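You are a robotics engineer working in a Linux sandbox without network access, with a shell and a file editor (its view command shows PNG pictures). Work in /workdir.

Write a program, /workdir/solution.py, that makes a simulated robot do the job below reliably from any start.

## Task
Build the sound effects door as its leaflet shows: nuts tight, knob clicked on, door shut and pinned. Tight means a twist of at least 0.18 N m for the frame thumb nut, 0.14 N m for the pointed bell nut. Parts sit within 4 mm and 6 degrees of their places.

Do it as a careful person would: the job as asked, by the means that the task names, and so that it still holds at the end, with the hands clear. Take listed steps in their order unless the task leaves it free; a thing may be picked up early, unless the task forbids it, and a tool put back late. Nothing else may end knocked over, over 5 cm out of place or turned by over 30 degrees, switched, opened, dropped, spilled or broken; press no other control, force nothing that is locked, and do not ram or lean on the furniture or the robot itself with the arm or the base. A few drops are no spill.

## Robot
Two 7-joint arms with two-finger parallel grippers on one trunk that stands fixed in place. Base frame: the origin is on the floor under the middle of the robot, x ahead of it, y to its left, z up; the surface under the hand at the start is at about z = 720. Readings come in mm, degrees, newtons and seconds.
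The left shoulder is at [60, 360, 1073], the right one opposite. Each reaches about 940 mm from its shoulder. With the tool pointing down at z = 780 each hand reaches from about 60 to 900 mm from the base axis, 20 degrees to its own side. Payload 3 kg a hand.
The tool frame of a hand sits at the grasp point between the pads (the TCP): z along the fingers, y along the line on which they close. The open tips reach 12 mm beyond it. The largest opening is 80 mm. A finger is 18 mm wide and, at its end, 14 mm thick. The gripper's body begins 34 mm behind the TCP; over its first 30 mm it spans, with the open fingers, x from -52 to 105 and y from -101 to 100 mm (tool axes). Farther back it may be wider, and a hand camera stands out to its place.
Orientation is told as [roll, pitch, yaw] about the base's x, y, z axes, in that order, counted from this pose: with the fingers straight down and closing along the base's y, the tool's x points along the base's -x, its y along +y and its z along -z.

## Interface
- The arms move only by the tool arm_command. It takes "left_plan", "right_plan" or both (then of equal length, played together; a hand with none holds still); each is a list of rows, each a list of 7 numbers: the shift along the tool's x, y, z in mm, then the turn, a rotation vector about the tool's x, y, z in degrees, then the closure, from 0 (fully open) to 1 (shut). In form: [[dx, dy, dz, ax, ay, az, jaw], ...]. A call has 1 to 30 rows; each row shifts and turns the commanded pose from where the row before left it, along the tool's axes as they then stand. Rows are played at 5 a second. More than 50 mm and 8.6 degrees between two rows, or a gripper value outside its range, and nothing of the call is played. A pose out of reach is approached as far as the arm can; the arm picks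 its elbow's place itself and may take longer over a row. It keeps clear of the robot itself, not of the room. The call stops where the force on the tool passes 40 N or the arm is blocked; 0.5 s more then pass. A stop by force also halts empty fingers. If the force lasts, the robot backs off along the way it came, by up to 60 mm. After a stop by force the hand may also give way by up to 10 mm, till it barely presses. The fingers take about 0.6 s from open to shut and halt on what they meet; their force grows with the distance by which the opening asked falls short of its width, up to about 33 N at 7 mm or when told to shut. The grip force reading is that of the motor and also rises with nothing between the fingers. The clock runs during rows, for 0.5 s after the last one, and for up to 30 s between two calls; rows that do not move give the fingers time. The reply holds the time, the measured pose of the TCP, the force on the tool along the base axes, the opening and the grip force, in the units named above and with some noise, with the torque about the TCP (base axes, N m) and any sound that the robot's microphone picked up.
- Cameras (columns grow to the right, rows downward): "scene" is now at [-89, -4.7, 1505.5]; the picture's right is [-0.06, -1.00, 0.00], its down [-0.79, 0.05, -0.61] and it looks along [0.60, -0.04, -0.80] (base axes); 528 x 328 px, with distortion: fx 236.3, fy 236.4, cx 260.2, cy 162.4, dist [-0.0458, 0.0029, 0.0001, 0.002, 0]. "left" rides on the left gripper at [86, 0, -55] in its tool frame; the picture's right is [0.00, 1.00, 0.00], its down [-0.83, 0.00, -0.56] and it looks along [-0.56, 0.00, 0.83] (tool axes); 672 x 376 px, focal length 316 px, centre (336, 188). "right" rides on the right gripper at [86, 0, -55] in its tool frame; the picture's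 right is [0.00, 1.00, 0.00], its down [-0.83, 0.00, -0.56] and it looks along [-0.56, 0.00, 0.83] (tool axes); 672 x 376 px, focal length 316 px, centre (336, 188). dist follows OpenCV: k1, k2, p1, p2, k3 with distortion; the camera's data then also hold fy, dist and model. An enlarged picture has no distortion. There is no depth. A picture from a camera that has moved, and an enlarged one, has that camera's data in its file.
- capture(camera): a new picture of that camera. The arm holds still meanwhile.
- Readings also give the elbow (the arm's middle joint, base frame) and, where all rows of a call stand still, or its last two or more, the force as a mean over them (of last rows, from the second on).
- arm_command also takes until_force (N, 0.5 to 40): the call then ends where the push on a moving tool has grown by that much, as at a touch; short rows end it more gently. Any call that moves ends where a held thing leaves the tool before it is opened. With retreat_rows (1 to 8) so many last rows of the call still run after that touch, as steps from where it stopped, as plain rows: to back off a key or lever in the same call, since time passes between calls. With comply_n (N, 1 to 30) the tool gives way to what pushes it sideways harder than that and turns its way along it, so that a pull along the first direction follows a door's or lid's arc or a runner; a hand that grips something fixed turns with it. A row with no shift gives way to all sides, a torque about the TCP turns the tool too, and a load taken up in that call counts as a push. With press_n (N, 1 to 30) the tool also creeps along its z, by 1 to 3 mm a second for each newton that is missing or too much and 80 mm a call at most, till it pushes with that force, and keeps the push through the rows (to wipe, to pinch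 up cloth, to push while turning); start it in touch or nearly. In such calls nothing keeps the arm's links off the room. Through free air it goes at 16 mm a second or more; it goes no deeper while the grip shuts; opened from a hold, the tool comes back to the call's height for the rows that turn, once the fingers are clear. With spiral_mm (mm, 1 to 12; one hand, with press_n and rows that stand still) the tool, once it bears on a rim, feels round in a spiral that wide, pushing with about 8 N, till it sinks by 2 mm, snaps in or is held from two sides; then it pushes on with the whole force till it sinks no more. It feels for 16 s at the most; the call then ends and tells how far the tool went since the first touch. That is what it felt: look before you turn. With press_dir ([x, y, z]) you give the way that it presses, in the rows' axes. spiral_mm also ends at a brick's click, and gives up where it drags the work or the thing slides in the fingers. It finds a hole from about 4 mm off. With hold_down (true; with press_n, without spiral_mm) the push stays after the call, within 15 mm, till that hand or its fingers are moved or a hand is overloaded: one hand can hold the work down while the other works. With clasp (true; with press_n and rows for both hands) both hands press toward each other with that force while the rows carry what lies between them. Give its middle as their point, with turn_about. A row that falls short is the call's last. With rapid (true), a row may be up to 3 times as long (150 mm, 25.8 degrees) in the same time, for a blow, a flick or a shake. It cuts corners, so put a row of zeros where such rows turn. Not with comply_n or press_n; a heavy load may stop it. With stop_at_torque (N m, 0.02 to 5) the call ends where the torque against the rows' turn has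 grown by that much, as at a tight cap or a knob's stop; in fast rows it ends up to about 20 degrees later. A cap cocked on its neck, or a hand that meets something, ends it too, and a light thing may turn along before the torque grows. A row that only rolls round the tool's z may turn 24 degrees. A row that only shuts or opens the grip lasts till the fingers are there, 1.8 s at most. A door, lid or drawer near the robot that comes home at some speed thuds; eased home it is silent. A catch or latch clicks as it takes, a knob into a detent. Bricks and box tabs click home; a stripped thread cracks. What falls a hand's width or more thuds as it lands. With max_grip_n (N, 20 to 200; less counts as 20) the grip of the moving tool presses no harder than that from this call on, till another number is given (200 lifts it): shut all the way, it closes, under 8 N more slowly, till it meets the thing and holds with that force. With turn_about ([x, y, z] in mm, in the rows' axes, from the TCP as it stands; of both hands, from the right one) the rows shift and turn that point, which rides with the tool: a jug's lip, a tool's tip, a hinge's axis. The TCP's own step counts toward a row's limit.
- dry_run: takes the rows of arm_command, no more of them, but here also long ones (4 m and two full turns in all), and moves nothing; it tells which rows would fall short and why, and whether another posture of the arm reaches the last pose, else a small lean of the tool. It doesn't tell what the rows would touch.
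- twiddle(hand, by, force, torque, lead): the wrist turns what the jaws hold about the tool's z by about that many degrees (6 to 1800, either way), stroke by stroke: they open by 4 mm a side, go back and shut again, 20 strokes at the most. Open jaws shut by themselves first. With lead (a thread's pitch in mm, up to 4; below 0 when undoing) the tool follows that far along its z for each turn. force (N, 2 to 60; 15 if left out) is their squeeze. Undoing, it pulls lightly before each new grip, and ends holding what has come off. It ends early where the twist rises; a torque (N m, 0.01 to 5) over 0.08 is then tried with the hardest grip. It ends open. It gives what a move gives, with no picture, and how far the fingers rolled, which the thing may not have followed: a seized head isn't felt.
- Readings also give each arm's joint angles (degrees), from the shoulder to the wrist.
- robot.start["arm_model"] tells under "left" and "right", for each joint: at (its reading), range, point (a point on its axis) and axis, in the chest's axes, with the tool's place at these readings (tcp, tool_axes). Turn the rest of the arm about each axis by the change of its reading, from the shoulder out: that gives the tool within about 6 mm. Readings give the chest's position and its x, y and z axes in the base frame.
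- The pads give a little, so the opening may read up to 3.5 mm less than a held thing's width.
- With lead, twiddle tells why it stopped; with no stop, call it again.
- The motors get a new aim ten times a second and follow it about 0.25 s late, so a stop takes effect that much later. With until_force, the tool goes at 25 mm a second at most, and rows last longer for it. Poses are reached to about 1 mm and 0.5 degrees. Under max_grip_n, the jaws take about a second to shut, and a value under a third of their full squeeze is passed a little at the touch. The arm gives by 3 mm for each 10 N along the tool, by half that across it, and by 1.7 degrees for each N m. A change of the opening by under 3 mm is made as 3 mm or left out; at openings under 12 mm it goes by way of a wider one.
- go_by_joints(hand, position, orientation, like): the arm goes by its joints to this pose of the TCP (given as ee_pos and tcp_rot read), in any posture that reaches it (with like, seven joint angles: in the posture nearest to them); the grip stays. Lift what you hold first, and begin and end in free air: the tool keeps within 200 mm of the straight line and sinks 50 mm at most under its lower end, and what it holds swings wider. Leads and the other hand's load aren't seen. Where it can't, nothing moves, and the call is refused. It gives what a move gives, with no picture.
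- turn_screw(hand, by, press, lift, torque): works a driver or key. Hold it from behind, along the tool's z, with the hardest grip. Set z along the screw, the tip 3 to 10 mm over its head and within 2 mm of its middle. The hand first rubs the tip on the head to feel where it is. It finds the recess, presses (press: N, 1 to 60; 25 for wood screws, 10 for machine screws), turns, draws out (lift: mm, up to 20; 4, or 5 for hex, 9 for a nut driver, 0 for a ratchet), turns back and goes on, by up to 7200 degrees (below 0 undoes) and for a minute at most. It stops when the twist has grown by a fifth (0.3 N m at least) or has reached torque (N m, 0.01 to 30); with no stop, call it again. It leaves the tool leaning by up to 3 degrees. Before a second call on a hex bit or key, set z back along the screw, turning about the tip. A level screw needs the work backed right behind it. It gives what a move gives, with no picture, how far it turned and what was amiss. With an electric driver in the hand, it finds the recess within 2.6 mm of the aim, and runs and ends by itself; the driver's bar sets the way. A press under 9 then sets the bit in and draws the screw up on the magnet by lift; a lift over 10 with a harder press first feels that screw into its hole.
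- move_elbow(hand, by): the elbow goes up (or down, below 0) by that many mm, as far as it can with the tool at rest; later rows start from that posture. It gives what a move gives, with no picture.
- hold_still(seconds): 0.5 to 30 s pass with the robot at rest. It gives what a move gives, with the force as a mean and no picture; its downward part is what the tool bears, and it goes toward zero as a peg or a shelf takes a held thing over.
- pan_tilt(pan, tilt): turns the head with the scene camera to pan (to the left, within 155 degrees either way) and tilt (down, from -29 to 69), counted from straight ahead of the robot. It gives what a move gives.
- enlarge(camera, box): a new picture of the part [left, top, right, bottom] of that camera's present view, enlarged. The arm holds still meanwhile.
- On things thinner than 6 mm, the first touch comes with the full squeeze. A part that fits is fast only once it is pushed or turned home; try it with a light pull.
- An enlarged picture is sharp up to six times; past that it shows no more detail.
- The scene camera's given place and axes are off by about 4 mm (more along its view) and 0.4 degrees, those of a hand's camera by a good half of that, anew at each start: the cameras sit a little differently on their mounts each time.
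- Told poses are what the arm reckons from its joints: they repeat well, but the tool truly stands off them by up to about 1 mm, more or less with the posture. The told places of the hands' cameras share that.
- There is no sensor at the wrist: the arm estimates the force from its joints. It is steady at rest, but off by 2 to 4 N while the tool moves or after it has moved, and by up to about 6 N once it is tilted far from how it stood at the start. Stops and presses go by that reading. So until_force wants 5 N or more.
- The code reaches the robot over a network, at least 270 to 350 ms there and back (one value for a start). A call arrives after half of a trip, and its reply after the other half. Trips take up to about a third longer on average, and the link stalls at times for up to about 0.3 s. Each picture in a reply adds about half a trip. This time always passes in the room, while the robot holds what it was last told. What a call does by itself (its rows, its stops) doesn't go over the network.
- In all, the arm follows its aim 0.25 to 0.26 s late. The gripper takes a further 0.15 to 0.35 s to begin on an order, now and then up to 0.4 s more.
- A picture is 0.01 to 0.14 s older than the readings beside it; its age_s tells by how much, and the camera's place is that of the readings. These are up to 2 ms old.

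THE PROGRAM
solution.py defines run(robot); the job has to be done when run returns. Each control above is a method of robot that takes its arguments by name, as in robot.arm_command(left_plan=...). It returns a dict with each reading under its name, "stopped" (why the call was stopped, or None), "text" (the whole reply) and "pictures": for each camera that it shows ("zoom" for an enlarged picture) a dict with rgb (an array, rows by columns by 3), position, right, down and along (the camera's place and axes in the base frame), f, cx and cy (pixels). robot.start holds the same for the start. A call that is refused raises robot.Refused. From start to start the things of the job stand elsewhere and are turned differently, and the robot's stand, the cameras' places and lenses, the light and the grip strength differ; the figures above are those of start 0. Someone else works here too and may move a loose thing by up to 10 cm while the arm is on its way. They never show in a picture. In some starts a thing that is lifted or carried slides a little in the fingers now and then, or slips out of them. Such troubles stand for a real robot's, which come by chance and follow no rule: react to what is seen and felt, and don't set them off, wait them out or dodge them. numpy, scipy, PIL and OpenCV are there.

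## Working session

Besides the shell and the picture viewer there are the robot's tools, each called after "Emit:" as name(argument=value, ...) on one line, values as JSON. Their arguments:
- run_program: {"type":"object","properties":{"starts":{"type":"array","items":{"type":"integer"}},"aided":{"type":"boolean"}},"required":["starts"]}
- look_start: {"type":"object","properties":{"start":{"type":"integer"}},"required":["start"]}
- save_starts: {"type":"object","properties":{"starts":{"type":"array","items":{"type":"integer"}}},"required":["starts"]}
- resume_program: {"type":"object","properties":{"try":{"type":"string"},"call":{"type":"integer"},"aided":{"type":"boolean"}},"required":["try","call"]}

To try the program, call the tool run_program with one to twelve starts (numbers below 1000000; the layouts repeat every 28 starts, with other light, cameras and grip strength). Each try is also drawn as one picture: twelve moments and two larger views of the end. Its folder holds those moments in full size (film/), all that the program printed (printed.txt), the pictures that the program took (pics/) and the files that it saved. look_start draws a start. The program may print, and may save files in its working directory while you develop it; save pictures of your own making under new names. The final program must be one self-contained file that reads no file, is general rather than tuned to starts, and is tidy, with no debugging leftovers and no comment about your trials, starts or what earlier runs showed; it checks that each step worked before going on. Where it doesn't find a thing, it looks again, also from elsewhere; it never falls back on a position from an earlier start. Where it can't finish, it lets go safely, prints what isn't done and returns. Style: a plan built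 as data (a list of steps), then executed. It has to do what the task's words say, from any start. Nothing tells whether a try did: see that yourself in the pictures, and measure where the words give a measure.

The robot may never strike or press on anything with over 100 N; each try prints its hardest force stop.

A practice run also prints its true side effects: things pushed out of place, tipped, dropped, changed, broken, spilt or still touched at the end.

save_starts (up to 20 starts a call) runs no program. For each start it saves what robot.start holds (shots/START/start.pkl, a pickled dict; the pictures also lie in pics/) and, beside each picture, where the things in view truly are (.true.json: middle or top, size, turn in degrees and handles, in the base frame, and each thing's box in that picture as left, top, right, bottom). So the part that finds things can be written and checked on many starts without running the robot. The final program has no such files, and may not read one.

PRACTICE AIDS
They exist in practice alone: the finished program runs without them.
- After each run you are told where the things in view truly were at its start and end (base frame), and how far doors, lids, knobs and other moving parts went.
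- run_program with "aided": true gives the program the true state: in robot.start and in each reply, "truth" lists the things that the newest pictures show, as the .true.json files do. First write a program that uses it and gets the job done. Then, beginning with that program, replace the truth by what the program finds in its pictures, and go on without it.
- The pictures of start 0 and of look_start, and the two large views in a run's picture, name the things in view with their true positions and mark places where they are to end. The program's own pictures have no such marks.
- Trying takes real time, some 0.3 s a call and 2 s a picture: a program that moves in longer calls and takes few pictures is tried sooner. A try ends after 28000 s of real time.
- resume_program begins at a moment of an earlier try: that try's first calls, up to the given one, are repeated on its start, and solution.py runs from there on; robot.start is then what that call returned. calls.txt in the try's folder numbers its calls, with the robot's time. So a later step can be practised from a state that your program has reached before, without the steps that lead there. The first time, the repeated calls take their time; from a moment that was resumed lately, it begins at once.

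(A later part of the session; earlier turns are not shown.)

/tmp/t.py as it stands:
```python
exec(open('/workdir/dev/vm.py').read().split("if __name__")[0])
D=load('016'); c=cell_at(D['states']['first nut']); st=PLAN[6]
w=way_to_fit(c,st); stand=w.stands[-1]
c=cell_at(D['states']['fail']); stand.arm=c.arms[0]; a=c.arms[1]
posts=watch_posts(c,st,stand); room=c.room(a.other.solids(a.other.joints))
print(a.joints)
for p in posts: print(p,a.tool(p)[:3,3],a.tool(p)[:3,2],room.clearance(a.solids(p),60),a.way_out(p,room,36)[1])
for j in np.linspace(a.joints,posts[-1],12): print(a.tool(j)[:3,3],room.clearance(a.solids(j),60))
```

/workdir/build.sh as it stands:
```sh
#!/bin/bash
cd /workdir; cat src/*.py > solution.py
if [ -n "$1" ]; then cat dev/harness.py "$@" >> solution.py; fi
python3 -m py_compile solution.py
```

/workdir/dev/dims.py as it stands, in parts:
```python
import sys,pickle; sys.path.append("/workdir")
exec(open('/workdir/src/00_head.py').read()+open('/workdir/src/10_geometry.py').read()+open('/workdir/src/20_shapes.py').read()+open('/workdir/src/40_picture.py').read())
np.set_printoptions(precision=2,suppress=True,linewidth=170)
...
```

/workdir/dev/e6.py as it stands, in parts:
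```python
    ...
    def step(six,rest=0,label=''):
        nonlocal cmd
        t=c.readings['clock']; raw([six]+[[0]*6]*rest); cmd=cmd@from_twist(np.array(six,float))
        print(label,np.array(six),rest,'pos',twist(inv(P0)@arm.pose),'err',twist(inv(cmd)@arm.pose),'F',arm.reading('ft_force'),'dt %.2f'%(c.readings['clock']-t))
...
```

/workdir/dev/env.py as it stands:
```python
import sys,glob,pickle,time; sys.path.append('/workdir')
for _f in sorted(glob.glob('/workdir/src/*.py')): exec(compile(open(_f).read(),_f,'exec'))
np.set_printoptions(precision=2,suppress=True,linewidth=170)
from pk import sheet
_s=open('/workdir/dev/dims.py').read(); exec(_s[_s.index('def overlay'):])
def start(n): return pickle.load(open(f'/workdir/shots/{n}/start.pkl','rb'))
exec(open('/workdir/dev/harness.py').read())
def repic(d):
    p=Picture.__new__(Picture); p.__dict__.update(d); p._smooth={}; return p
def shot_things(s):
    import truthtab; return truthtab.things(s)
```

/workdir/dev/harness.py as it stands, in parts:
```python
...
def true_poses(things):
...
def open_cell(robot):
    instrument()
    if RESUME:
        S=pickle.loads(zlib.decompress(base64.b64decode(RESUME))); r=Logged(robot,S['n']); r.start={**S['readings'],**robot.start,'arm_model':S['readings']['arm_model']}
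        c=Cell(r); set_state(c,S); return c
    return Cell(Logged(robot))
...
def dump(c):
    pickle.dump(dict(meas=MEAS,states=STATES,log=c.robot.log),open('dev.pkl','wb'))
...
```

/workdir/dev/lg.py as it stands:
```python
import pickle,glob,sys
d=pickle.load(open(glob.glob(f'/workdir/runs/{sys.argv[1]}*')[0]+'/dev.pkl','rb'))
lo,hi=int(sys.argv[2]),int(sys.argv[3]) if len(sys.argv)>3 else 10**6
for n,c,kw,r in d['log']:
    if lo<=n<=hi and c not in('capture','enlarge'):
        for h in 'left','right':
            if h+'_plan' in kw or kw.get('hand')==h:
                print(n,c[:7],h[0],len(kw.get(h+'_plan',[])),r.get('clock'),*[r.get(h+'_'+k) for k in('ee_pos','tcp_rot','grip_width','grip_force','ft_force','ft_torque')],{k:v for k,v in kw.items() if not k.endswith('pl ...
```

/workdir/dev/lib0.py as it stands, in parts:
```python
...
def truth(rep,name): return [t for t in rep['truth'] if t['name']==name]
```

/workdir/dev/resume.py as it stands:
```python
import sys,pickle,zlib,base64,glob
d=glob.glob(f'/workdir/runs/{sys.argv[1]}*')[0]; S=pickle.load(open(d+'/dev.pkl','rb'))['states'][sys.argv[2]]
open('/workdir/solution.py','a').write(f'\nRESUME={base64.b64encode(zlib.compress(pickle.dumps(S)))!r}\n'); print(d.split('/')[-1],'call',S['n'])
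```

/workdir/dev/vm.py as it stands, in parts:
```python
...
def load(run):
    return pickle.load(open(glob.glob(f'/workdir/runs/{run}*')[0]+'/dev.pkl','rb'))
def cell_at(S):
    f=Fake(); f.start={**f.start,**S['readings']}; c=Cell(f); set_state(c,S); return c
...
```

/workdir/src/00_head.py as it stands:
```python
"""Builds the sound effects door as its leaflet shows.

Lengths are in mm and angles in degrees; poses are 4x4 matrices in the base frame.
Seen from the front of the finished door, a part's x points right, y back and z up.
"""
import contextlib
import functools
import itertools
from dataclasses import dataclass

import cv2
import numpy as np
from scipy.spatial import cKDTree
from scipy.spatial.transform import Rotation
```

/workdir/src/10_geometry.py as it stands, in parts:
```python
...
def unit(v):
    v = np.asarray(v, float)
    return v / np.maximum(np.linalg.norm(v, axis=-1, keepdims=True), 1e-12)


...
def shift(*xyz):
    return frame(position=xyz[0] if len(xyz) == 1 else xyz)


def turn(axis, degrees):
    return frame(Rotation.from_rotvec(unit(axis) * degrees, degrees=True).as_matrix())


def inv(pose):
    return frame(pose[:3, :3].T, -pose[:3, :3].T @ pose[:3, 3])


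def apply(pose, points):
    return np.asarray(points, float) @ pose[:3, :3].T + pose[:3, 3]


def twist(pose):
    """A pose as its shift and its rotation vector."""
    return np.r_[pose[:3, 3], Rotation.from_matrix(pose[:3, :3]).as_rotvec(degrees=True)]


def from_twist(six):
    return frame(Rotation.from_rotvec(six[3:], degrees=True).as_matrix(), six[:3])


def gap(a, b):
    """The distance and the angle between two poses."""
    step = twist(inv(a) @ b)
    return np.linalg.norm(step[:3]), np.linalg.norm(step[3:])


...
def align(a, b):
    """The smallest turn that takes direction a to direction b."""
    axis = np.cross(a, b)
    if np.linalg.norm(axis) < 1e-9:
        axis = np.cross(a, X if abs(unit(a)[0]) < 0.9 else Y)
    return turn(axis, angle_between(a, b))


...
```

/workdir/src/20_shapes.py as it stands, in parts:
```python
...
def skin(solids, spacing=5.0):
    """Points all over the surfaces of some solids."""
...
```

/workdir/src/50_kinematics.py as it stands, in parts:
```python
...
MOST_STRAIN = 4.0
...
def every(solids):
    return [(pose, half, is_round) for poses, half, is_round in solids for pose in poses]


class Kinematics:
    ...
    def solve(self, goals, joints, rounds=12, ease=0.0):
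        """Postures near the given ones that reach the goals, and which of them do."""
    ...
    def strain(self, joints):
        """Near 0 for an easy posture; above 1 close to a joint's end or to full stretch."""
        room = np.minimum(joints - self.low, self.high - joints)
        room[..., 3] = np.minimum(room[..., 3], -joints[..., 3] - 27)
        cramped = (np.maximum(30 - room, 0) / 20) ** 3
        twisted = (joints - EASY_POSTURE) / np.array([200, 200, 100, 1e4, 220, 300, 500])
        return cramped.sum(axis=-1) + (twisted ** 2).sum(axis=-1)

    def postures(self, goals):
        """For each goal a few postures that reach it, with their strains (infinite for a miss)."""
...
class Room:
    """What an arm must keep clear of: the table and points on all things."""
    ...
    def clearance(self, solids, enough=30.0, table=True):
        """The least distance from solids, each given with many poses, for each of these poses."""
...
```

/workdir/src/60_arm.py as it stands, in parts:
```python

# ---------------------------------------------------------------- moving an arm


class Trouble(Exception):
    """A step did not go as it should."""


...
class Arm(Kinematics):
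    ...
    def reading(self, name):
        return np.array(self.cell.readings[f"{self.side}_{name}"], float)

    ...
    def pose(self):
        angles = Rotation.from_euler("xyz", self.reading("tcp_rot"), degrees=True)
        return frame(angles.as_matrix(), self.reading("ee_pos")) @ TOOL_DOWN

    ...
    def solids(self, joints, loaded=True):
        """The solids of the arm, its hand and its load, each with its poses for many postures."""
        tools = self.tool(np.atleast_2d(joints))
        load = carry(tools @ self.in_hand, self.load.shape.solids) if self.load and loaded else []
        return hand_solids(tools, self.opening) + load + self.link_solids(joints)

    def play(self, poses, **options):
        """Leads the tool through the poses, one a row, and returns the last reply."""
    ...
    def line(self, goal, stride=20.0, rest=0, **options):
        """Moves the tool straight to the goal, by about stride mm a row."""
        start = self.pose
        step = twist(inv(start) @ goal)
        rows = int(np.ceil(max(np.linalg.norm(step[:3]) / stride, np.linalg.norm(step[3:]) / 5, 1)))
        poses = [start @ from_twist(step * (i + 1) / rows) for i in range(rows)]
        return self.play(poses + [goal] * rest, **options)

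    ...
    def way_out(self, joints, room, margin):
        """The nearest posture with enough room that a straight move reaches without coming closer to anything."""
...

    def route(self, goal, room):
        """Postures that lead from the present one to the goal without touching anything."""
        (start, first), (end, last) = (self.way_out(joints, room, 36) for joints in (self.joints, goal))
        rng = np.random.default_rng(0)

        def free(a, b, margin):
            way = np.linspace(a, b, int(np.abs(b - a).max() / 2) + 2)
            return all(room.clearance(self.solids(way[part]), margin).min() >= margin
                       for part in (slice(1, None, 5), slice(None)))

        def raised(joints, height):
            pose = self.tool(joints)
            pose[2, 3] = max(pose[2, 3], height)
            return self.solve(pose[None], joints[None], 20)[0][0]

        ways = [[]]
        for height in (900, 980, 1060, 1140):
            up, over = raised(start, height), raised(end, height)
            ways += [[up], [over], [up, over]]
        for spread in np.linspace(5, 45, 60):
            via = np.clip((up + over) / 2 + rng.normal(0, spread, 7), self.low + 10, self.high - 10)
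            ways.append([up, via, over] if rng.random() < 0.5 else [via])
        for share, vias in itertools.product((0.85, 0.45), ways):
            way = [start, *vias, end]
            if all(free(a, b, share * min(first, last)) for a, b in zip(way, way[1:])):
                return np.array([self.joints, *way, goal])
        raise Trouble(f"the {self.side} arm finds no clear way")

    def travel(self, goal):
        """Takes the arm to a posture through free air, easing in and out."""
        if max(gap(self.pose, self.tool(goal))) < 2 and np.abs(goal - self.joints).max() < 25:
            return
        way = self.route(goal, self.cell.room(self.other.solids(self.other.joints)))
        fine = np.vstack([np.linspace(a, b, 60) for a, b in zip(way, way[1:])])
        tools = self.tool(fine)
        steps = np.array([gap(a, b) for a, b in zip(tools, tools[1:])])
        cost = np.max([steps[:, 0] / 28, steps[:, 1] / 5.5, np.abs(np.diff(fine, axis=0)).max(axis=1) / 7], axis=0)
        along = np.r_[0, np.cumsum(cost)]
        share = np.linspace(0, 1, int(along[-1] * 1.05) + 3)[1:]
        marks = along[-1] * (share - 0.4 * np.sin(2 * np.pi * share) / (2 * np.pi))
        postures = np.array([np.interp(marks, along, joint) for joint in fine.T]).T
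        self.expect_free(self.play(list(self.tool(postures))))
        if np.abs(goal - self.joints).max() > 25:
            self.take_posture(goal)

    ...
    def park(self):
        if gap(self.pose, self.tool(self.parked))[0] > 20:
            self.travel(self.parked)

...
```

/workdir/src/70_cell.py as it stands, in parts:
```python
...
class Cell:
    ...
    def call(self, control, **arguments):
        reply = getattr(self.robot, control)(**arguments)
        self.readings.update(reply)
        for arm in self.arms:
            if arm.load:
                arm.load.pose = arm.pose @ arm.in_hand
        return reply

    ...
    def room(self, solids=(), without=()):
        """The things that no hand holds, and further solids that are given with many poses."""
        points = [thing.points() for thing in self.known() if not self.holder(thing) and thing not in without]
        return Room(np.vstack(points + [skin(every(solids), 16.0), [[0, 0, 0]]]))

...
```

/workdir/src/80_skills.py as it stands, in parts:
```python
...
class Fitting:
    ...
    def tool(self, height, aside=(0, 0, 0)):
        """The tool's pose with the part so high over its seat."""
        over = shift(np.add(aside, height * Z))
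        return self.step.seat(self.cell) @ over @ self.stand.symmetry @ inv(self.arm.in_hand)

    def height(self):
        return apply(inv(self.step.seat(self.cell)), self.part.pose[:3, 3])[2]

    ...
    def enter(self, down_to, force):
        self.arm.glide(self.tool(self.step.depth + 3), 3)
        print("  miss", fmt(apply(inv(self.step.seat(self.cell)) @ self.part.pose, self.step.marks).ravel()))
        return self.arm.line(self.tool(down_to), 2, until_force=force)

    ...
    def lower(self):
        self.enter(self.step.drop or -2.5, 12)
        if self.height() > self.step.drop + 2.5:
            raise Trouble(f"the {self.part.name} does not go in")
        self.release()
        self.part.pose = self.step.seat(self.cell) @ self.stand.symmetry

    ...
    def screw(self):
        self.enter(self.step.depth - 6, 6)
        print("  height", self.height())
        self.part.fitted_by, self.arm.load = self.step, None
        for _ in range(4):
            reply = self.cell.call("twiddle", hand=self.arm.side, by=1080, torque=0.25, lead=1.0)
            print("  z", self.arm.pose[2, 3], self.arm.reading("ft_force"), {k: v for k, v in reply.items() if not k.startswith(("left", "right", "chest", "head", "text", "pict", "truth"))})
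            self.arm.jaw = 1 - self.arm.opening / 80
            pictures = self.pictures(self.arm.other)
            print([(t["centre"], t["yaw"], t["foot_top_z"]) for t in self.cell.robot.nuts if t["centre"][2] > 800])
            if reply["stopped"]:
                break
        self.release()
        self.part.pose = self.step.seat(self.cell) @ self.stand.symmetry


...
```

View /workdir/v/a.png

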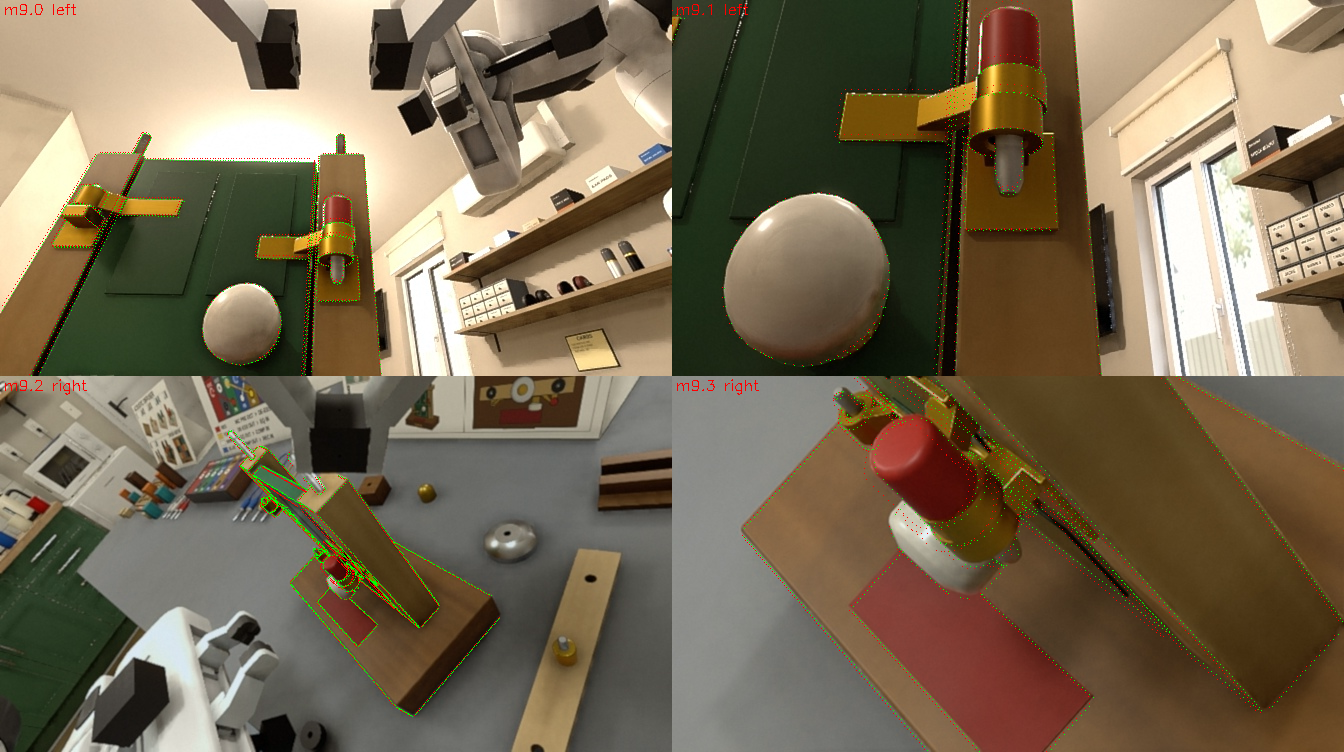

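```bash
cd /workdir && python3 - <<'E'
p='src/60_arm.py'; s=open(p).read()
i=s.index('    def route('); j=s.index('    def travel(')
s=s[:i]+'''    def passes(self, a, b, room, margin):
        way = np.linspace(a, b, int(np.abs(b - a).max() / 2) + 2)
        return all(room.clearance(self.solids(way[part]), margin).min() >= margin
                   for part in (slice(len(way) // 10, None, 5), slice(None)))

    def detour(self, start, end, room, margin):
        """The shortest clear chain of postures from start to end, by way of raised and drawn back ones."""
        between = start + np.clip(CHANCE.uniform(-0.6, 1.6, (90, 1)), 0, 1) * (end - start)
        tools = self.tool(between)
        tools[:, :3, 3] += CHANCE.uniform((-240, -120, 0), (40, 120, 280), (90, 3))
        vias, reached = self.solve(tools, between, 20, 0.2)
        vias = vias[reached & (self.strain(vias) < MOST_STRAIN)]
        nodes = np.vstack([start, end, vias[room.clearance(self.solids(vias), 50) >= margin + 8]])
        places = np.c_[nodes, self.tool(nodes)[:, :3, 3] / 4]
        lengths, clear = np.linalg.norm(places[:, None] - places, axis=2) + 15, set()
        for _ in range(250):
            nexts = dijkstra(lengths, indices=1, return_predecessors=True)[1]
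            path = [0]
            while path[-1] not in (1, -9999):
                path.append(nexts[path[-1]])
            if path[-1] != 1:
                break
            for leg in sorted(set(zip(path, path[1:])) - clear):
                if not self.passes(*nodes[list(leg)], room, margin):
                    lengths[leg] = lengths[leg[::-1]] = np.inf
                    break
                clear.add(leg)
            else:
                return list(nodes[path])
        return None

    def route(self, goal, room):
        """Postures that lead from the present one to the goal without touching anything."""
        (start, first), (end, last) = (self.way_out(joints, room, 36) for joints in (self.joints, goal))
        for margin in np.multiply((0.85, 0.7, 0.45), min(first, last)):
            way = [start, end] if self.passes(start, end, room, margin) else self.detour(start, end, room, margin)
            if way:
                return np.array([self.joints, *way, goal])
        raise Trouble(f"the {self.side} arm finds no clear way")

'''+s[j:]
s=s.replace('''class Trouble(''','''CHANCE = np.random.default_rng(0)


class Trouble(''').replace("moving an arm\n\n\nCHANCE","moving an arm\n\nCHANCE")
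open(p,'w').write(s)
p='src/00_head.py'; s=open(p).read()
s=s.replace("from scipy.spatial import cKDTree","from scipy.sparse.csgraph import dijkstra\nfrom scipy.spatial import cKDTree")
open(p,'w').write(s)
E
cat >> /tmp/t.py <<'E'
for k in range(3):
    t=time.time(); w=a.route(posts[-1],room); print(a.tool(w)[:,:3,3],time.time()-t)
E
python3 /tmp/t.py | tail -22; ./build.sh dev/a1.py; python3 dev/resume.py 016 'first nut'
```

```text
[ 556.83 -371.14 1132.75] [60.]
[ 592.92 -298.13 1125.62] [60.]
[ 616.44 -213.7  1111.65] [59.61]
[ 624.21 -121.55 1090.52] [12.8]
[ 614.2   -26.19 1062.34] [-5.82]
[ 585.71   67.42 1027.59] [-7.31]
[539.5  154.36 987.07] [60.]
[[ 329.3  -519.6  1099.3 ]
 [ 329.3  -519.6  1099.3 ]
 [ 397.66   75.41 1096.74]
 [ 539.5   154.36  987.07]
 [ 539.5   154.36  987.07]] 0.10451817512512207
[[ 329.3  -519.6  1099.3 ]
 [ 329.3  -519.6  1099.3 ]
 [ 444.72   23.45 1102.56]
 [ 539.5   154.36  987.07]
 [ 539.5   154.36  987.07]] 0.06496834754943848
[[ 329.3  -519.6  1099.3 ]
 [ 329.3  -519.6  1099.3 ]
 [ 475.52   94.69 1045.81]
 [ 539.5   154.36  987.07]
 [ 539.5   154.36  987.07]] 0.05514979362487793
016_start13 call 261
```

Emit:
resume_program(try="016_start13", call=261, aided=true)

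```text
start 13: the program ran to its end; ended at 797 s after 45 calls; force stops 0; side effects: none; picture: runs/017_start13/film.png
truly, at the start (base frame, mm): door plinth middle [605.0, 102.0, 740.0], turned -156.0 degrees; hinge post middle [698.0, 257.0, 741.0], turned -133.0 degrees; latch post middle [385.0, -38.0, 745.0], turned -137.0 degrees; small door middle [561.0, -169.0, 806.0], turned -131.0 degrees; lintel middle [464.0, -19.0, 746.0], turned -49.0 degrees; bell dome middle [851.0, 95.0, 729.0], turned -31.0 degrees; locking pin middle [808.0, 289.0, 727.0], turned 5.0 degrees; china door knob middle [684.0, -56.0, 733.0], turned -3.0 degrees; frame thumb nut middle [414.0, 120.0, 727.0], turned 23.0 degrees; frame thumb nut middle [494.0, 219.0, 727.0], turned 130.0 degrees; pointed bell nut middle [723.0, -14.0, 731.0], turned 11.0 degrees; slotted door rest middle [571.0, -175.0, 732.0], turned -131.0 degrees; pin block middle [788.0, 46.0, 735.0], turned -135.0 degrees; door leaflet middle [880.0, -157.0, 853.0], turned -148.0 degrees
truly, at the end (base frame, mm): door plinth middle [605.0, 102.0, 740.0], turned -156.0 degrees; hinge post middle [673.0, 122.0, 842.0], turned -157.0 degrees; latch post middle [547.0, 71.0, 842.0], turned -156.0 degrees; small door middle [602.0, 104.0, 842.0], turned -157.0 degrees; lintel middle [612.0, 88.0, 951.0], turned -156.0 degrees; bell dome middle [590.0, -50.0, 729.0], turned -95.0 degrees; locking pin middle [540.0, 86.0, 860.0], turned 22.0 degrees; china door knob middle [572.0, 103.0, 821.0], turned 23.0 degrees; frame thumb nut middle [675.0, 115.0, 950.0], turned 59.0 degrees; frame thumb nut middle [494.0, 219.0, 727.0], turned 130.0 degrees; pointed bell nut middle [723.0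, -14.0, 731.0], turned 11.0 degrees; pin block middle [788.0, 46.0, 735.0], turned -135.0 degrees; door leaflet middle [880.0, -157.0, 853.0], turned -148.0 degrees; slotted door rest middle [571.0, -175.0, 732.0], turned -131.0 degrees; yellow jumper plug middle [962.0, 254.0, 727.0], turned -135.0 degrees
== first nut call 261 t=563 cpu=1
  fetch first nut l0 0.5
  [266] m0 l2 first nut 0.96 [-0.2 0.5 0.2 0.0 0.0 0.0] 
  [272] m1 l2 first nut* 0.92 [-0.3 0.0 -0.6 -0.0 -0.4 -0.0] 
  [278] m2 l2 first nut* 0.87 [0.7 0.0 -0.4 0.1 0.3 0.0] | plinth 0.98 | hinge post 0.84 | latch post 0.87 | door 0.82 | lintel 0.93 | knob 0.98 | pin 0.81 
  [288] m3 l6 first nut* 0.92 [0.5 -0.1 -0.4 -0.0 0.1 -0.0] | plinth 1.00 | hinge post 0.91 | latch post 0.82 | door 0.88 | lintel 0.94 | knob 0.98 | pin 0.75 
  miss [0.6 0.6 14.7]
  [290] arm_command left F=[1.3, 0.1, -1.5] z=964.3 stopped=stopped in row 5 (left hand): the force on the tool changed by as much
  height 6.307529036220558
  [291] twiddle left F=[1.4, 0.0, -2.0] z=962.4 stopped= fingers rolled: 1080.0 strokes: 7
  z 962.4 [ 1.4  0.  -2. ] {'stopped': None, 'clock': 690.9, 'fingers rolled': 1080.0, 'strokes': 7}
[([673.0, 115.0, 1007.0], 83.0, [999.0, 1015.0]), ([673.0, 115.0, 954.0], 86.0, [946.0, 961.0])]
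  [294] twiddle left F=[1.2, 2.0, -1.0] z=961.2 stopped= fingers rolled: 980.0 strokes: 6
  z 961.2 [ 1.2  2.  -1. ] {'stopped': None, 'clock': 755.1, 'fingers rolled': 980.0, 'strokes': 6}
[([673.0, 115.0, 1007.0], 83.0, [999.0, 1015.0]), ([673.0, 115.0, 951.0], -166.0, [943.0, 959.0])]
  [297] twiddle left F=[3.3, 1.0, -2.1] z=961.5 stopped=the twist at the wrist rose to the torque asked for fingers rolled: 132.0 strokes: 3
  z 961.5 [ 3.3  1.  -2.1] {'stopped': 'the twist at the wrist rose to the torque asked for', 'clock': 782.7, 'fingers rolled': 132.0, 'strokes': 3}
[([673.0, 115.0, 1007.0], 83.0, [999.0, 1015.0]), ([675.0, 115.0, 950.0], 59.0, [943.0, 958.0])]
  [305] m4 l4 first nut 0.97 [-3.3 0.3 -0.5 -0.5 0.1 -0.1] | plinth 0.99 [-1.3 -0.2 -0.4 -0.0 0.0 -0.1] | hinge post 0.93 | latch post 0.89 | door 0.95 | lintel 0.96 | knob 0.91 | pin 0.76 
  seat error [-0.4 -0.1  0.9 -0.4  0.6  0. ] truth ([494.0, 219.0, 727.0], 130.0, 0, [720.0, 735.0])
== end call 306 t=797 cpu=9
```

```bash
cd /workdir && python3 dev/lg.py 017 288; cat > dev/e7.py <<'E'
def run(robot):
    c=open_cell(robot); r=c.robot
    def tw(by,t,**k):
        q=c.call('twiddle',hand='left',by=by,torque=t,lead=1.0 if by>0 else -1.0,**k)
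        c.call('capture',camera='right')
        n=[x for x in r.nuts if x['centre'][2]>900][-1]
        print(by,t,'yaw',n['yaw'],n['centre'],'plinth',r.truth['door plinth']['centre'],r.truth['door plinth']['yaw'],q['left_ee_pos'],q['left_tcp_rot'],q['left_grip_width'],q['left_ft_torque'])
    tw(90,.25); tw(-60,.1); tw(-60,.15); tw(-60,.18); tw(-60,.21); tw(-60,.25)
    tw(400,.25); tw(90,.25); tw(90,.32); tw(90,.4); tw(90,.55); tw(90,.8)
    dump(c)
E
./build.sh dev/e7.py; python3 dev/resume.py 017 end
```

```text
289 arm_com l 3 624.5 [673.2, 114.0, 972.7] [-0.2, -0.3, 22.9] 25.0 31.5 [0.3, 0.6, -2.1] [-0.21, 0.08, -0.01] 
290 arm_com l 5 626.7 [674.4, 114.7, 964.3] [0.2, -0.5, 22.9] 25.0 31.9 [1.3, 0.1, -1.5] [-0.24, 0.19, 0.07] {'until_force': 6}
291 twiddle l 0 690.9 [673.6, 114.5, 962.4] [-0.3, 1.1, -157.1] 39.0 0.1 [1.4, 0.0, -2.0] [-0.09, 0.12, -0.08] {'by': 1080, 'torque': 0.25, 'lead': 1.0}
294 twiddle l 0 755.1 [673.3, 113.7, 961.2] [-0.6, 0.5, 122.2] 39.4 0.1 [1.2, 2.0, -1.0] [-0.13, 0.14, -0.01] {'by': 1080, 'torque': 0.25, 'lead': 1.0}
297 twiddle l 0 782.7 [673.6, 114.0, 961.5] [0.1, 1.3, -158.9] 38.2 0.0 [3.3, 1.0, -2.1] [-0.15, 0.3, -0.11] {'by': 1080, 'torque': 0.25, 'lead': 1.0}
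300 arm_com l 2 785.0 [673.6, 114.0, 961.5] [0.1, 1.3, -158.9] 34.3 0.2 [3.2, 0.9, -2.1] [-0.15, 0.28, -0.11] 
301 arm_com l 8 787.4 [672.0, 113.8, 1036.5] [0.1, 1.2, -158.9] 34.3 0.1 [1.3, 0.6, -1.5] [-0.18, 0.27, -0.09] 
306 arm_com r 25 796.9 [331.6, -520.8, 1100.9] [-0.1, -0.2, -0.1] 37.4 0.0 [1.2, 0.5, 1.6] [0.05, 0.39, 0.07] 
017_start13 call 306
```

Emit:
resume_program(try="017_start13", call=297, aided=true)

```text
start 13: the program ran to its end; ended at 983 s after 24 calls; force stops 0; side effects: none; picture: runs/018_start13/film.png
truly, at the start (base frame, mm): door plinth middle [605.0, 102.0, 740.0], turned -156.0 degrees; hinge post middle [698.0, 257.0, 741.0], turned -133.0 degrees; latch post middle [385.0, -38.0, 745.0], turned -137.0 degrees; small door middle [561.0, -169.0, 806.0], turned -131.0 degrees; lintel middle [464.0, -19.0, 746.0], turned -49.0 degrees; bell dome middle [851.0, 95.0, 729.0], turned -31.0 degrees; locking pin middle [808.0, 289.0, 727.0], turned 5.0 degrees; china door knob middle [684.0, -56.0, 733.0], turned -3.0 degrees; frame thumb nut middle [414.0, 120.0, 727.0], turned 23.0 degrees; frame thumb nut middle [494.0, 219.0, 727.0], turned 130.0 degrees; pointed bell nut middle [723.0, -14.0, 731.0], turned 11.0 degrees; slotted door rest middle [571.0, -175.0, 732.0], turned -131.0 degrees; pin block middle [788.0, 46.0, 735.0], turned -135.0 degrees; door leaflet middle [880.0, -157.0, 853.0], turned -148.0 degrees
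truly, at the end (base frame, mm): door plinth middle [605.0, 102.0, 740.0], turned -156.0 degrees; hinge post middle [673.0, 122.0, 842.0], turned -157.0 degrees; latch post middle [547.0, 71.0, 842.0], turned -157.0 degrees; small door middle [602.0, 104.0, 842.0], turned -156.0 degrees; lintel middle [612.0, 89.0, 951.0], turned -157.0 degrees; bell dome middle [590.0, -50.0, 729.0], turned -95.0 degrees; locking pin middle [540.0, 86.0, 859.0], turned 24.0 degrees; china door knob middle [572.0, 102.0, 821.0], turned 24.0 degrees; frame thumb nut middle [675.0, 115.0, 950.0], turned 48.0 degrees; frame thumb nut middle [494.0, 219.0, 727.0], turned 130.0 degrees; pointed bell nut middle [723.0, -14.0, 731.0], turned 11.0 degrees; pin block middle [788.0, 46.0, 735.0], turned -135.0 degrees; slotted door rest middle [571.0, -175.0, 732.0], turned -131.0 degrees; door leaflet middle [880.0, -157.0, 853.0], turned -148.0 degrees; yellow jumper plug middle [962.0, 254.0, 727.0], turned -135.0 degrees; yellow jumper plug middle [987.0, 280.0, 727.0], turned -135.0 degrees
ddle left F=[1.5, 1.0, -0.8] z=961.9 stopped=the twist at the wrist rose to the torque asked for fingers rolled: -2.0 strokes: 2
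-60 0.15 yaw 63.0 [675.0, 116.0, 950.0] plinth [605.0, 102.0, 740.0] -156.0 [673.4, 114.6, 961.9] [0.1, 1.2, -154.5] 38.2 [-0.25, 0.28, -0.02]
  [313] twiddle left F=[0.7, 0.6, -1.3] z=962.2 stopped=the twist at the wrist rose to the torque asked for fingers rolled: -2.0 strokes: 2
-60 0.18 yaw 68.0 [675.0, 116.0, 950.0] plinth [605.0, 102.0, 740.0] -156.0 [673.4, 115.0, 962.2] [0.2, 1.2, -150.2] 38.2 [-0.15, 0.19, 0.02]
  [315] twiddle left F=[3.1, 0.0, -0.3] z=962.5 stopped= fingers rolled: -60.0 strokes: 3
-60 0.21 yaw 130.0 [674.0, 115.0, 951.0] plinth [605.0, 102.0, 740.0] -156.0 [673.3, 114.5, 962.5] [0.8, 0.6, -87.3] 38.2 [-0.01, 0.44, 0.0]
  [317] twiddle left F=[2.7, -1.0, -0.2] z=962.8 stopped= fingers rolled: -60.0 strokes: 1
-60 0.25 yaw -170.0 [673.0, 115.0, 951.0] plinth [605.0, 102.0, 740.0] -156.0 [672.9, 114.7, 962.8] [0.9, -0.5, -27.0] 38.2 [0.03, 0.31, -0.04]
  [319] twiddle left F=[2.4, 1.0, -0.6] z=962.4 stopped=the twist at the wrist rose to the torque asked for fingers rolled: 88.0 strokes: 4
400 0.25 yaw 60.0 [675.0, 116.0, 950.0] plinth [605.0, 102.0, 740.0] -156.0 [675.0, 114.3, 962.4] [0.6, 0.6, -93.4] 38.6 [-0.31, 0.36, -0.1]
  [321] twiddle left F=[1.2, 2.0, 0.2] z=962.2 stopped=the twist at the wrist rose to the torque asked for fingers rolled: 59.0 strokes: 2
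90 0.25 yaw 59.0 [675.0, 115.0, 950.0] plinth [605.0, 102.0, 740.0] -156.0 [675.6, 115.1, 962.2] [0.2, 0.5, -122.7] 39.4 [-0.42, 0.08, 0.02]
  [323] twiddle left F=[1.1, 0.4, -1.5] z=962.4 stopped= fingers rolled: 90.0 strokes: 3
90 0.32 yaw 57.0 [675.0, 115.0, 950.0] plinth [605.0, 102.0, 740.0] -156.0 [675.8, 115.2, 962.4] [-0.7, 0.3, 145.5] 38.2 [-0.16, 0.1, -0.05]
  [325] twiddle left F=[4.4, 0.0, -1.6] z=962.5 stopped= fingers rolled: 90.0 strokes: 2
90 0.4 yaw 49.0 [675.0, 115.0, 950.0] plinth [605.0, 102.0, 740.0] -156.0 [675.7, 114.6, 962.5] [-0.6, 0.8, 176.0] 39.4 [-0.1, 0.52, -0.02]
  [327] twiddle left F=[2.1, 0.7, -0.8] z=962.4 stopped= fingers rolled: 90.0 strokes: 2
90 0.55 yaw 48.0 [675.0, 115.0, 950.0] plinth [605.0, 102.0, 740.0] -156.0 [675.6, 114.6, 962.4] [-0.8, 0.4, 145.9] 40.2 [-0.25, 0.2, -0.04]
  [329] twiddle left F=[2.3, -0.1, -0.3] z=962.5 stopped= fingers rolled: 90.0 strokes: 2
90 0.8 yaw 48.0 [675.0, 115.0, 950.0] plinth [605.0, 102.0, 740.0] -156.0 [675.8, 114.6, 962.5] [-0.4, 0.6, 176.6] 39.4 [-0.11, 0.24, 0.02]
```

```bash
cd /workdir && python3 - <<'E'
p='src/80_skills.py'; s=open(p).read()
s=s.replace('''        self.enter(self.step.depth - 6, 6)
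        print("  height", self.height())''','''        self.enter(2, 6)
        print("  height", self.height())''')
s=s.replace("torque=0.25, lead=1.0)","torque=0.25 if self.part.kind == 'thumb nut' else 0.2, lead=1.0)")
s=s.replace('''            print("  z", self.arm.pose[2, 3], self.arm.reading("ft_force"), {k: v for k, v in reply.items() if not k.startswith(("left", "right", "chest", "head", "text", "pict", "truth"))})
''','')
s=s.replace('''            print([(t["centre"], t["yaw"], t["foot_top_z"]) for t in self.cell.robot.nuts if t["centre"][2] > 800])''','''            print([(t["centre"], t["yaw"], t["foot_top_z"]) for t in self.cell.robot.nuts[-1:] + [self.cell.robot.truth["pointed bell nut"]] if t["centre"][2] > 800])''')
s=s.replace('''        self.enter(self.step.drop or -2.5, 12)
''','''        self.enter(self.step.drop or -2.5, 12)
        print("  height", self.height())
''')
open(p,'w').write(s)
E
sed -i 's/^LAST=7/LAST=10/' dev/a1.py; ./build.sh dev/a1.py; python3 dev/resume.py 017 end
```

```text
017_start13 call 306
```

Emit:
resume_program(try="017_start13", call=306, aided=true)

```text
start 13: the program ran to its end; ended at 823 s after 13 calls; force stops 0; side effects: fx nut2 is still touched; picture: runs/019_start13/film.png
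truly, at the start (base frame, mm): door plinth middle [605.0, 102.0, 740.0], turned -156.0 degrees; hinge post middle [698.0, 257.0, 741.0], turned -133.0 degrees; latch post middle [385.0, -38.0, 745.0], turned -137.0 degrees; small door middle [561.0, -169.0, 806.0], turned -131.0 degrees; lintel middle [464.0, -19.0, 746.0], turned -49.0 degrees; bell dome middle [851.0, 95.0, 729.0], turned -31.0 degrees; locking pin middle [808.0, 289.0, 727.0], turned 5.0 degrees; china door knob middle [684.0, -56.0, 733.0], turned -3.0 degrees; frame thumb nut middle [414.0, 120.0, 727.0], turned 23.0 degrees; frame thumb nut middle [494.0, 219.0, 727.0], turned 130.0 degrees; pointed bell nut middle [723.0, -14.0, 731.0], turned 11.0 degrees; slotted door rest middle [571.0, -175.0, 732.0], turned -131.0 degrees; pin block middle [788.0, 46.0, 735.0], turned -135.0 degrees; door leaflet middle [880.0, -157.0, 853.0], turned -148.0 degrees
truly, at the end (base frame, mm): door plinth middle [605.0, 102.0, 740.0], turned -156.0 degrees; hinge post middle [673.0, 122.0, 842.0], turned -157.0 degrees; latch post middle [547.0, 71.0, 842.0], turned -156.0 degrees; small door middle [602.0, 104.0, 842.0], turned -157.0 degrees; lintel middle [612.0, 88.0, 951.0], turned -156.0 degrees; bell dome middle [590.0, -50.0, 729.0], turned -95.0 degrees; china door knob middle [572.0, 103.0, 821.0], turned 23.0 degrees; frame thumb nut middle [548.0, 60.0, 1007.0], turned -155.0 degrees; pointed bell nut middle [723.0, -14.0, 731.0], turned 11.0 degrees; pin block middle [788.0, 46.0, 735.0], turned -135.0 degrees; slotted door rest middle [571.0, -175.0, 732.0], turned -131.0 degrees; door leaflet middle [880.0, -157.0, 853.0], turned -148.0 degrees
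== second nut call 306 t=797 cpu=1
  fetch second nut l0 0.4
  [309] m0 l2 second nut 0.96 [0.5 0.4 0.1 0.0 0.0 -2.7] 
  [315] m1 l2 second nut* 0.81 
  [317] arm_command right F=[1.3, 1.0, -1.4] z=1098.7 stopped= right hand out of reach, approached as far as the arm can: row 15 (row 15: the arm would meet the other arm; short by 9.0 mm and 2.0 degrees)
  [318] arm_command right F=[1.5, 1.2, -1.0] z=1096.7 stopped= right hand out of reach, approached as far as the arm can: row 1 (row 1: the arm would meet the other arm; short by 14.0 mm and 0.0 degrees)
  [319] REFUSED go_by_joints: it found no way there; nothing moved
Traceback (most recent call last):
  File "solution.py", line 1701, in f
    try: r=getattr(s._r,n)(**kw)
           ~~~~~~~~~~~~~~~^^^^^^
Refused: it found no way there; nothing moved

== fail call 319 t=823 cpu=2
```

```bash
cd /workdir && cat > /tmp/t.py <<'E'
exec(open('/workdir/dev/vm.py').read().split("if __name__")[0])
D=load('019'); c=cell_at(D['states']['fail']); l,r=c.arms
print(l.joints,r.joints,l.pose[:3,3],r.pose[:3,3],r.pose[:3,2])
for n,cc,kw,q in D['log'][-2:]: print({k:v for k,v in q.items() if 'reach' in k or k=='stopped'},len(kw['right_plan']))
A=l.solids(l.joints); B=r.solids(r.joints)
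for i,a in enumerate(A):
    R=Room(skin(every([a]),10.))
    d=[R.clearance([b],100,False)[0] for b in B]
    if min(d)<100: print(i,np.round(d))
E
python3 /tmp/t.py
```

```text
[ -15.4    7.8  -16.6 -117.5    2.4  124.9  -56.6] [   3.3  -18.1   34.3 -138.1  -40.2   95.1   12.2] [ 548.1   59.9 1015.9] [ 433.6 -242.9 1096.7] [ 0.17 -0.81 -0.56]
{'stopped': None, 'right hand out of reach, approached as far as the arm can': 'row 15 (row 15: the arm would meet the other arm; short by 9.0 mm and 2.0 degrees)'} 30
{'stopped': None, 'right hand out of reach, approached as far as the arm can': 'row 1 (row 1: the arm would meet the other arm; short by 14.0 mm and 0.0 degrees)'} 2
3 [100. 100. 100. 100. 100.  93. 100. 100. 100. 100. 100. 100. 100. 100. 100. 100. 100. 100. 100.]
6 [100. 100. 100. 100. 100. 100.  87. 100. 100. 100. 100. 100. 100. 100. 100. 100. 100. 100. 100.]
18 [100. 100. 100. 100. 100. 100.  99. 100. 100. 100. 100. 100. 100. 100. 100. 100. 100. 100. 100.]
19 [100. 100. 100. 100. 100. 100.  89. 100. 100. 100. 100. 100. 100. 100. 100. 100. 100. 100. 100.]
20 [100. 100. 100. 100. 100. 100.  67. 100. 100. 100. 100. 100. 100. 100. 100. 100. 100. 100. 100.]
```

View /workdir/runs/019_start13/film.png

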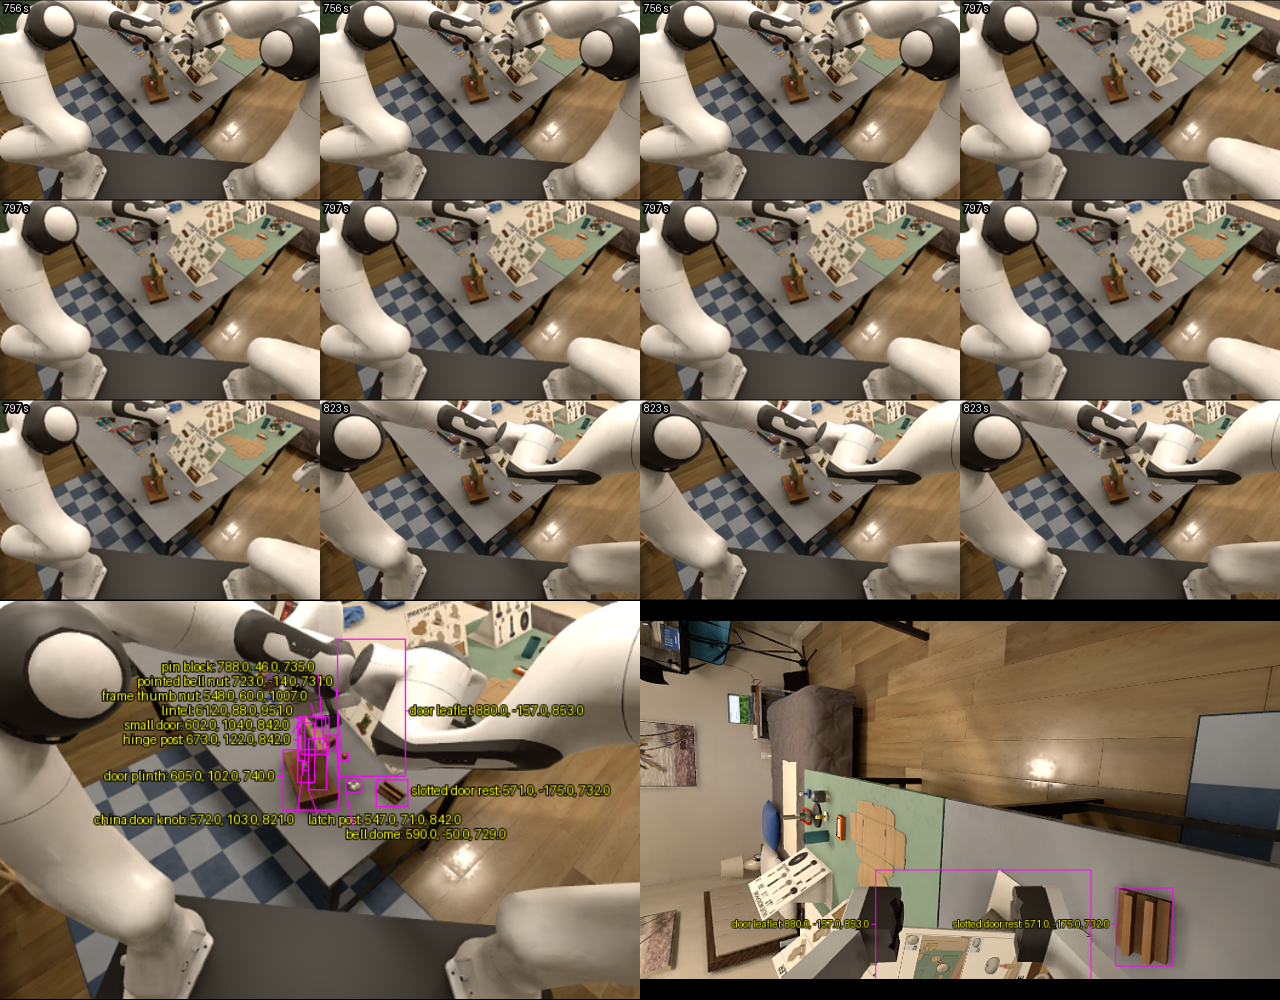

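```bash
cd /workdir && cat > dev/e8.py <<'E'
def run(robot):
    c=open_cell(robot); l,r=c.arms; rng=np.random.default_rng(1); out=[]
    for n,T in true_poses(robot.start['truth']).items(): c[n].pose=T
    def rand(arm,p):
        for _ in range(100):
            sg=-np.sign(arm.shoulder[1])
            d=unit([rng.uniform(-.3,1),sg*rng.uniform(-.6,1.3),rng.uniform(-1,.1)])
            T=shift(p)@align(Z,d)@turn(Z,rng.uniform(0,360)); J,s=arm.postures(T[None])
            if s.min()<1.2: return J[0,s[0].argmin()]
    for k in range(56):
        try:
            r.park()
            if k%2==0: l.travel(rand(l,(rng.uniform(400,520),rng.uniform(0,120),rng.uniform(1060,1150))))
            back=rng.choice([0,0,0,60,120,200,280]); target=apply(l.pose,-back*Z)+rng.normal(0,15,3)
            r.travel(rand(r,target+(rng.uniform(-100,100),-380,rng.uniform(-40,60))))
            off=rng.choice([0,0,0,100,200]); goal=shift(target-apply(r.pose,-off*Z))@r.pose
            if goal[2,3]<1020: continue
            s=r.pose; n=int(gap(s,goal)[0]/12)+1; poses=[s@from_twist(twist(inv(s)@goal)*(i+1)/n) for i in range(n)]
            room=c.room(l.solids(l.joints)); J=r.joints; ok=[]
            for p in poses:
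                J=r.solve(p[None],J[None])[0][0]
                if room.clearance(r.solids(J),30)[0]<6: break
                ok.append(p)
            q=r.play(ok[:30],until_force=12); why=[v for kk,v in q.items() if 'out of reach' in kk]
            out.append((l.joints,r.joints,why,q['stopped'])); print(k,why,q['stopped'],room.clearance(r.solids(r.joints),150))
            r.line(s,30)
        except Exception as e: print(k,repr(e))
    pickle.dump(out,open('self.pkl','wb'))
E
./build.sh dev/e8.py
```

```text
(no output)
```

Emit:
run_program(starts=[13], aided=true)

```text
start 13: the program ran to its end; ended at 1510 s after 307 calls; force stops 0; side effects: none; picture: runs/020_start13/film.png
truly, at the start (base frame, mm): door plinth middle [605.0, 102.0, 740.0], turned -156.0 degrees; hinge post middle [698.0, 257.0, 741.0], turned -133.0 degrees; latch post middle [385.0, -38.0, 745.0], turned -137.0 degrees; small door middle [561.0, -169.0, 806.0], turned -131.0 degrees; lintel middle [464.0, -19.0, 746.0], turned -49.0 degrees; bell dome middle [851.0, 95.0, 729.0], turned -31.0 degrees; locking pin middle [808.0, 289.0, 727.0], turned 5.0 degrees; china door knob middle [684.0, -56.0, 733.0], turned -3.0 degrees; frame thumb nut middle [414.0, 120.0, 727.0], turned 23.0 degrees; frame thumb nut middle [494.0, 219.0, 727.0], turned 130.0 degrees; pointed bell nut middle [723.0, -14.0, 731.0], turned 11.0 degrees; slotted door rest middle [571.0, -175.0, 732.0], turned -131.0 degrees; pin block middle [788.0, 46.0, 735.0], turned -135.0 degrees; door leaflet middle [880.0, -157.0, 853.0], turned -148.0 degrees
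truly, at the end (base frame, mm): door plinth middle [605.0, 102.0, 740.0], turned -156.0 degrees; hinge post middle [698.0, 257.0, 741.0], turned -133.0 degrees; latch post middle [385.0, -38.0, 745.0], turned -137.0 degrees; small door middle [561.0, -169.0, 806.0], turned -131.0 degrees; lintel middle [464.0, -19.0, 746.0], turned -49.0 degrees; bell dome middle [851.0, 95.0, 729.0], turned -31.0 degrees; locking pin middle [808.0, 289.0, 727.0], turned 5.0 degrees; china door knob middle [684.0, -56.0, 733.0], turned -3.0 degrees; frame thumb nut middle [414.0, 120.0, 727.0], turned 23.0 degrees; frame thumb nut middle [494.0, 219.0, 727.0], turned 130.0 degrees; pointed bell nut middle [723.0, -14.0, 731.0], turned 11.0 degrees; door leaflet middle [880.0, -157.0, 853.0], turned -148.0 degrees; slotted door rest middle [571.0, -175.0, 732.0], turned -131.0 degrees
0 [] None [7.4]
1 UnboundLocalError("cannot access local variable 'reply' where it is not associated with a value")
  [18] arm_command right F=[-0.5, -0.7, -0.7] z=1272.7 stopped= right hand out of reach, approached as far as the arm can: row 15 (row 15: the arm would meet the other arm; short by 12.0 mm and 0.0 degrees)
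2 ['row 15 (row 15: the arm would meet the other arm; short by 12.0 mm and 0.0 degrees)'] None [29.3]
3 [] None [10.16]
4 [] None [7.38]
5 [] None [10.68]
6 [] None [7.65]
7 [] None [8.79]
8 [] None [5.74]
9 [] None [8.49]
  [65] arm_command right F=[-0.2, -1.8, 0.0] z=1319.4 stopped= right hand out of reach, approached as far as the arm can: row 11 (row 11: the arm would meet the other arm; short by 10.0 mm and 0.0 degrees)
10 ['row 11 (row 11: the arm would meet the other arm; short by 10.0 mm and 0.0 degrees)'] None [22.21]
11 [] None [7.36]
13 [] None [13.07]
14 [] None [16.47]
15 [] None [10.81]
16 [] None [7.9]
17 [] None [9.1]
18 [] None [9.24]
19 UnboundLocalError("cannot access local variable 'reply' where it is not associated with a value")
20 [] None [5.73]
21 [] None [9.28]
22 [] None [7.76]
23 [] None [12.12]
25 [] None [8.27]
27 [] None [12.48]
28 [] None [10.41]
29 [] None [7.83]
30 [] None [12.95]
31 [] None [7.54]
32 [] None [6.37]
33 [] None [16.07]
34 [] None [9.22]
35 [] None [12.34]
36 [] None [14.33]
  [209] arm_command right F=[1.5, 1.2, 0.8] z=1202.5 stopped= right hand out of reach, approached as far as the arm can: row 20 (row 20: the arm would meet the other arm; short by 7.0 mm and 0.0 degrees)
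38 ['row 20 (row 20: the arm would meet the other arm; short by 7.0 mm and 0.0 degrees)'] None [20.09]
40 [] None [16.35]
41 [] None [10.96]
43 [] None [14.25]
44 [] None [7.83]
45 [] None [6.68]
47 [] None [10.26]
48 [] None [9.05]
50 [] None [15.63]
51 [] None [13.7]
52 [] None [15.27]
53 [] None [6.65]
54 [] None [9.87]
55 [] None [12.82]
```

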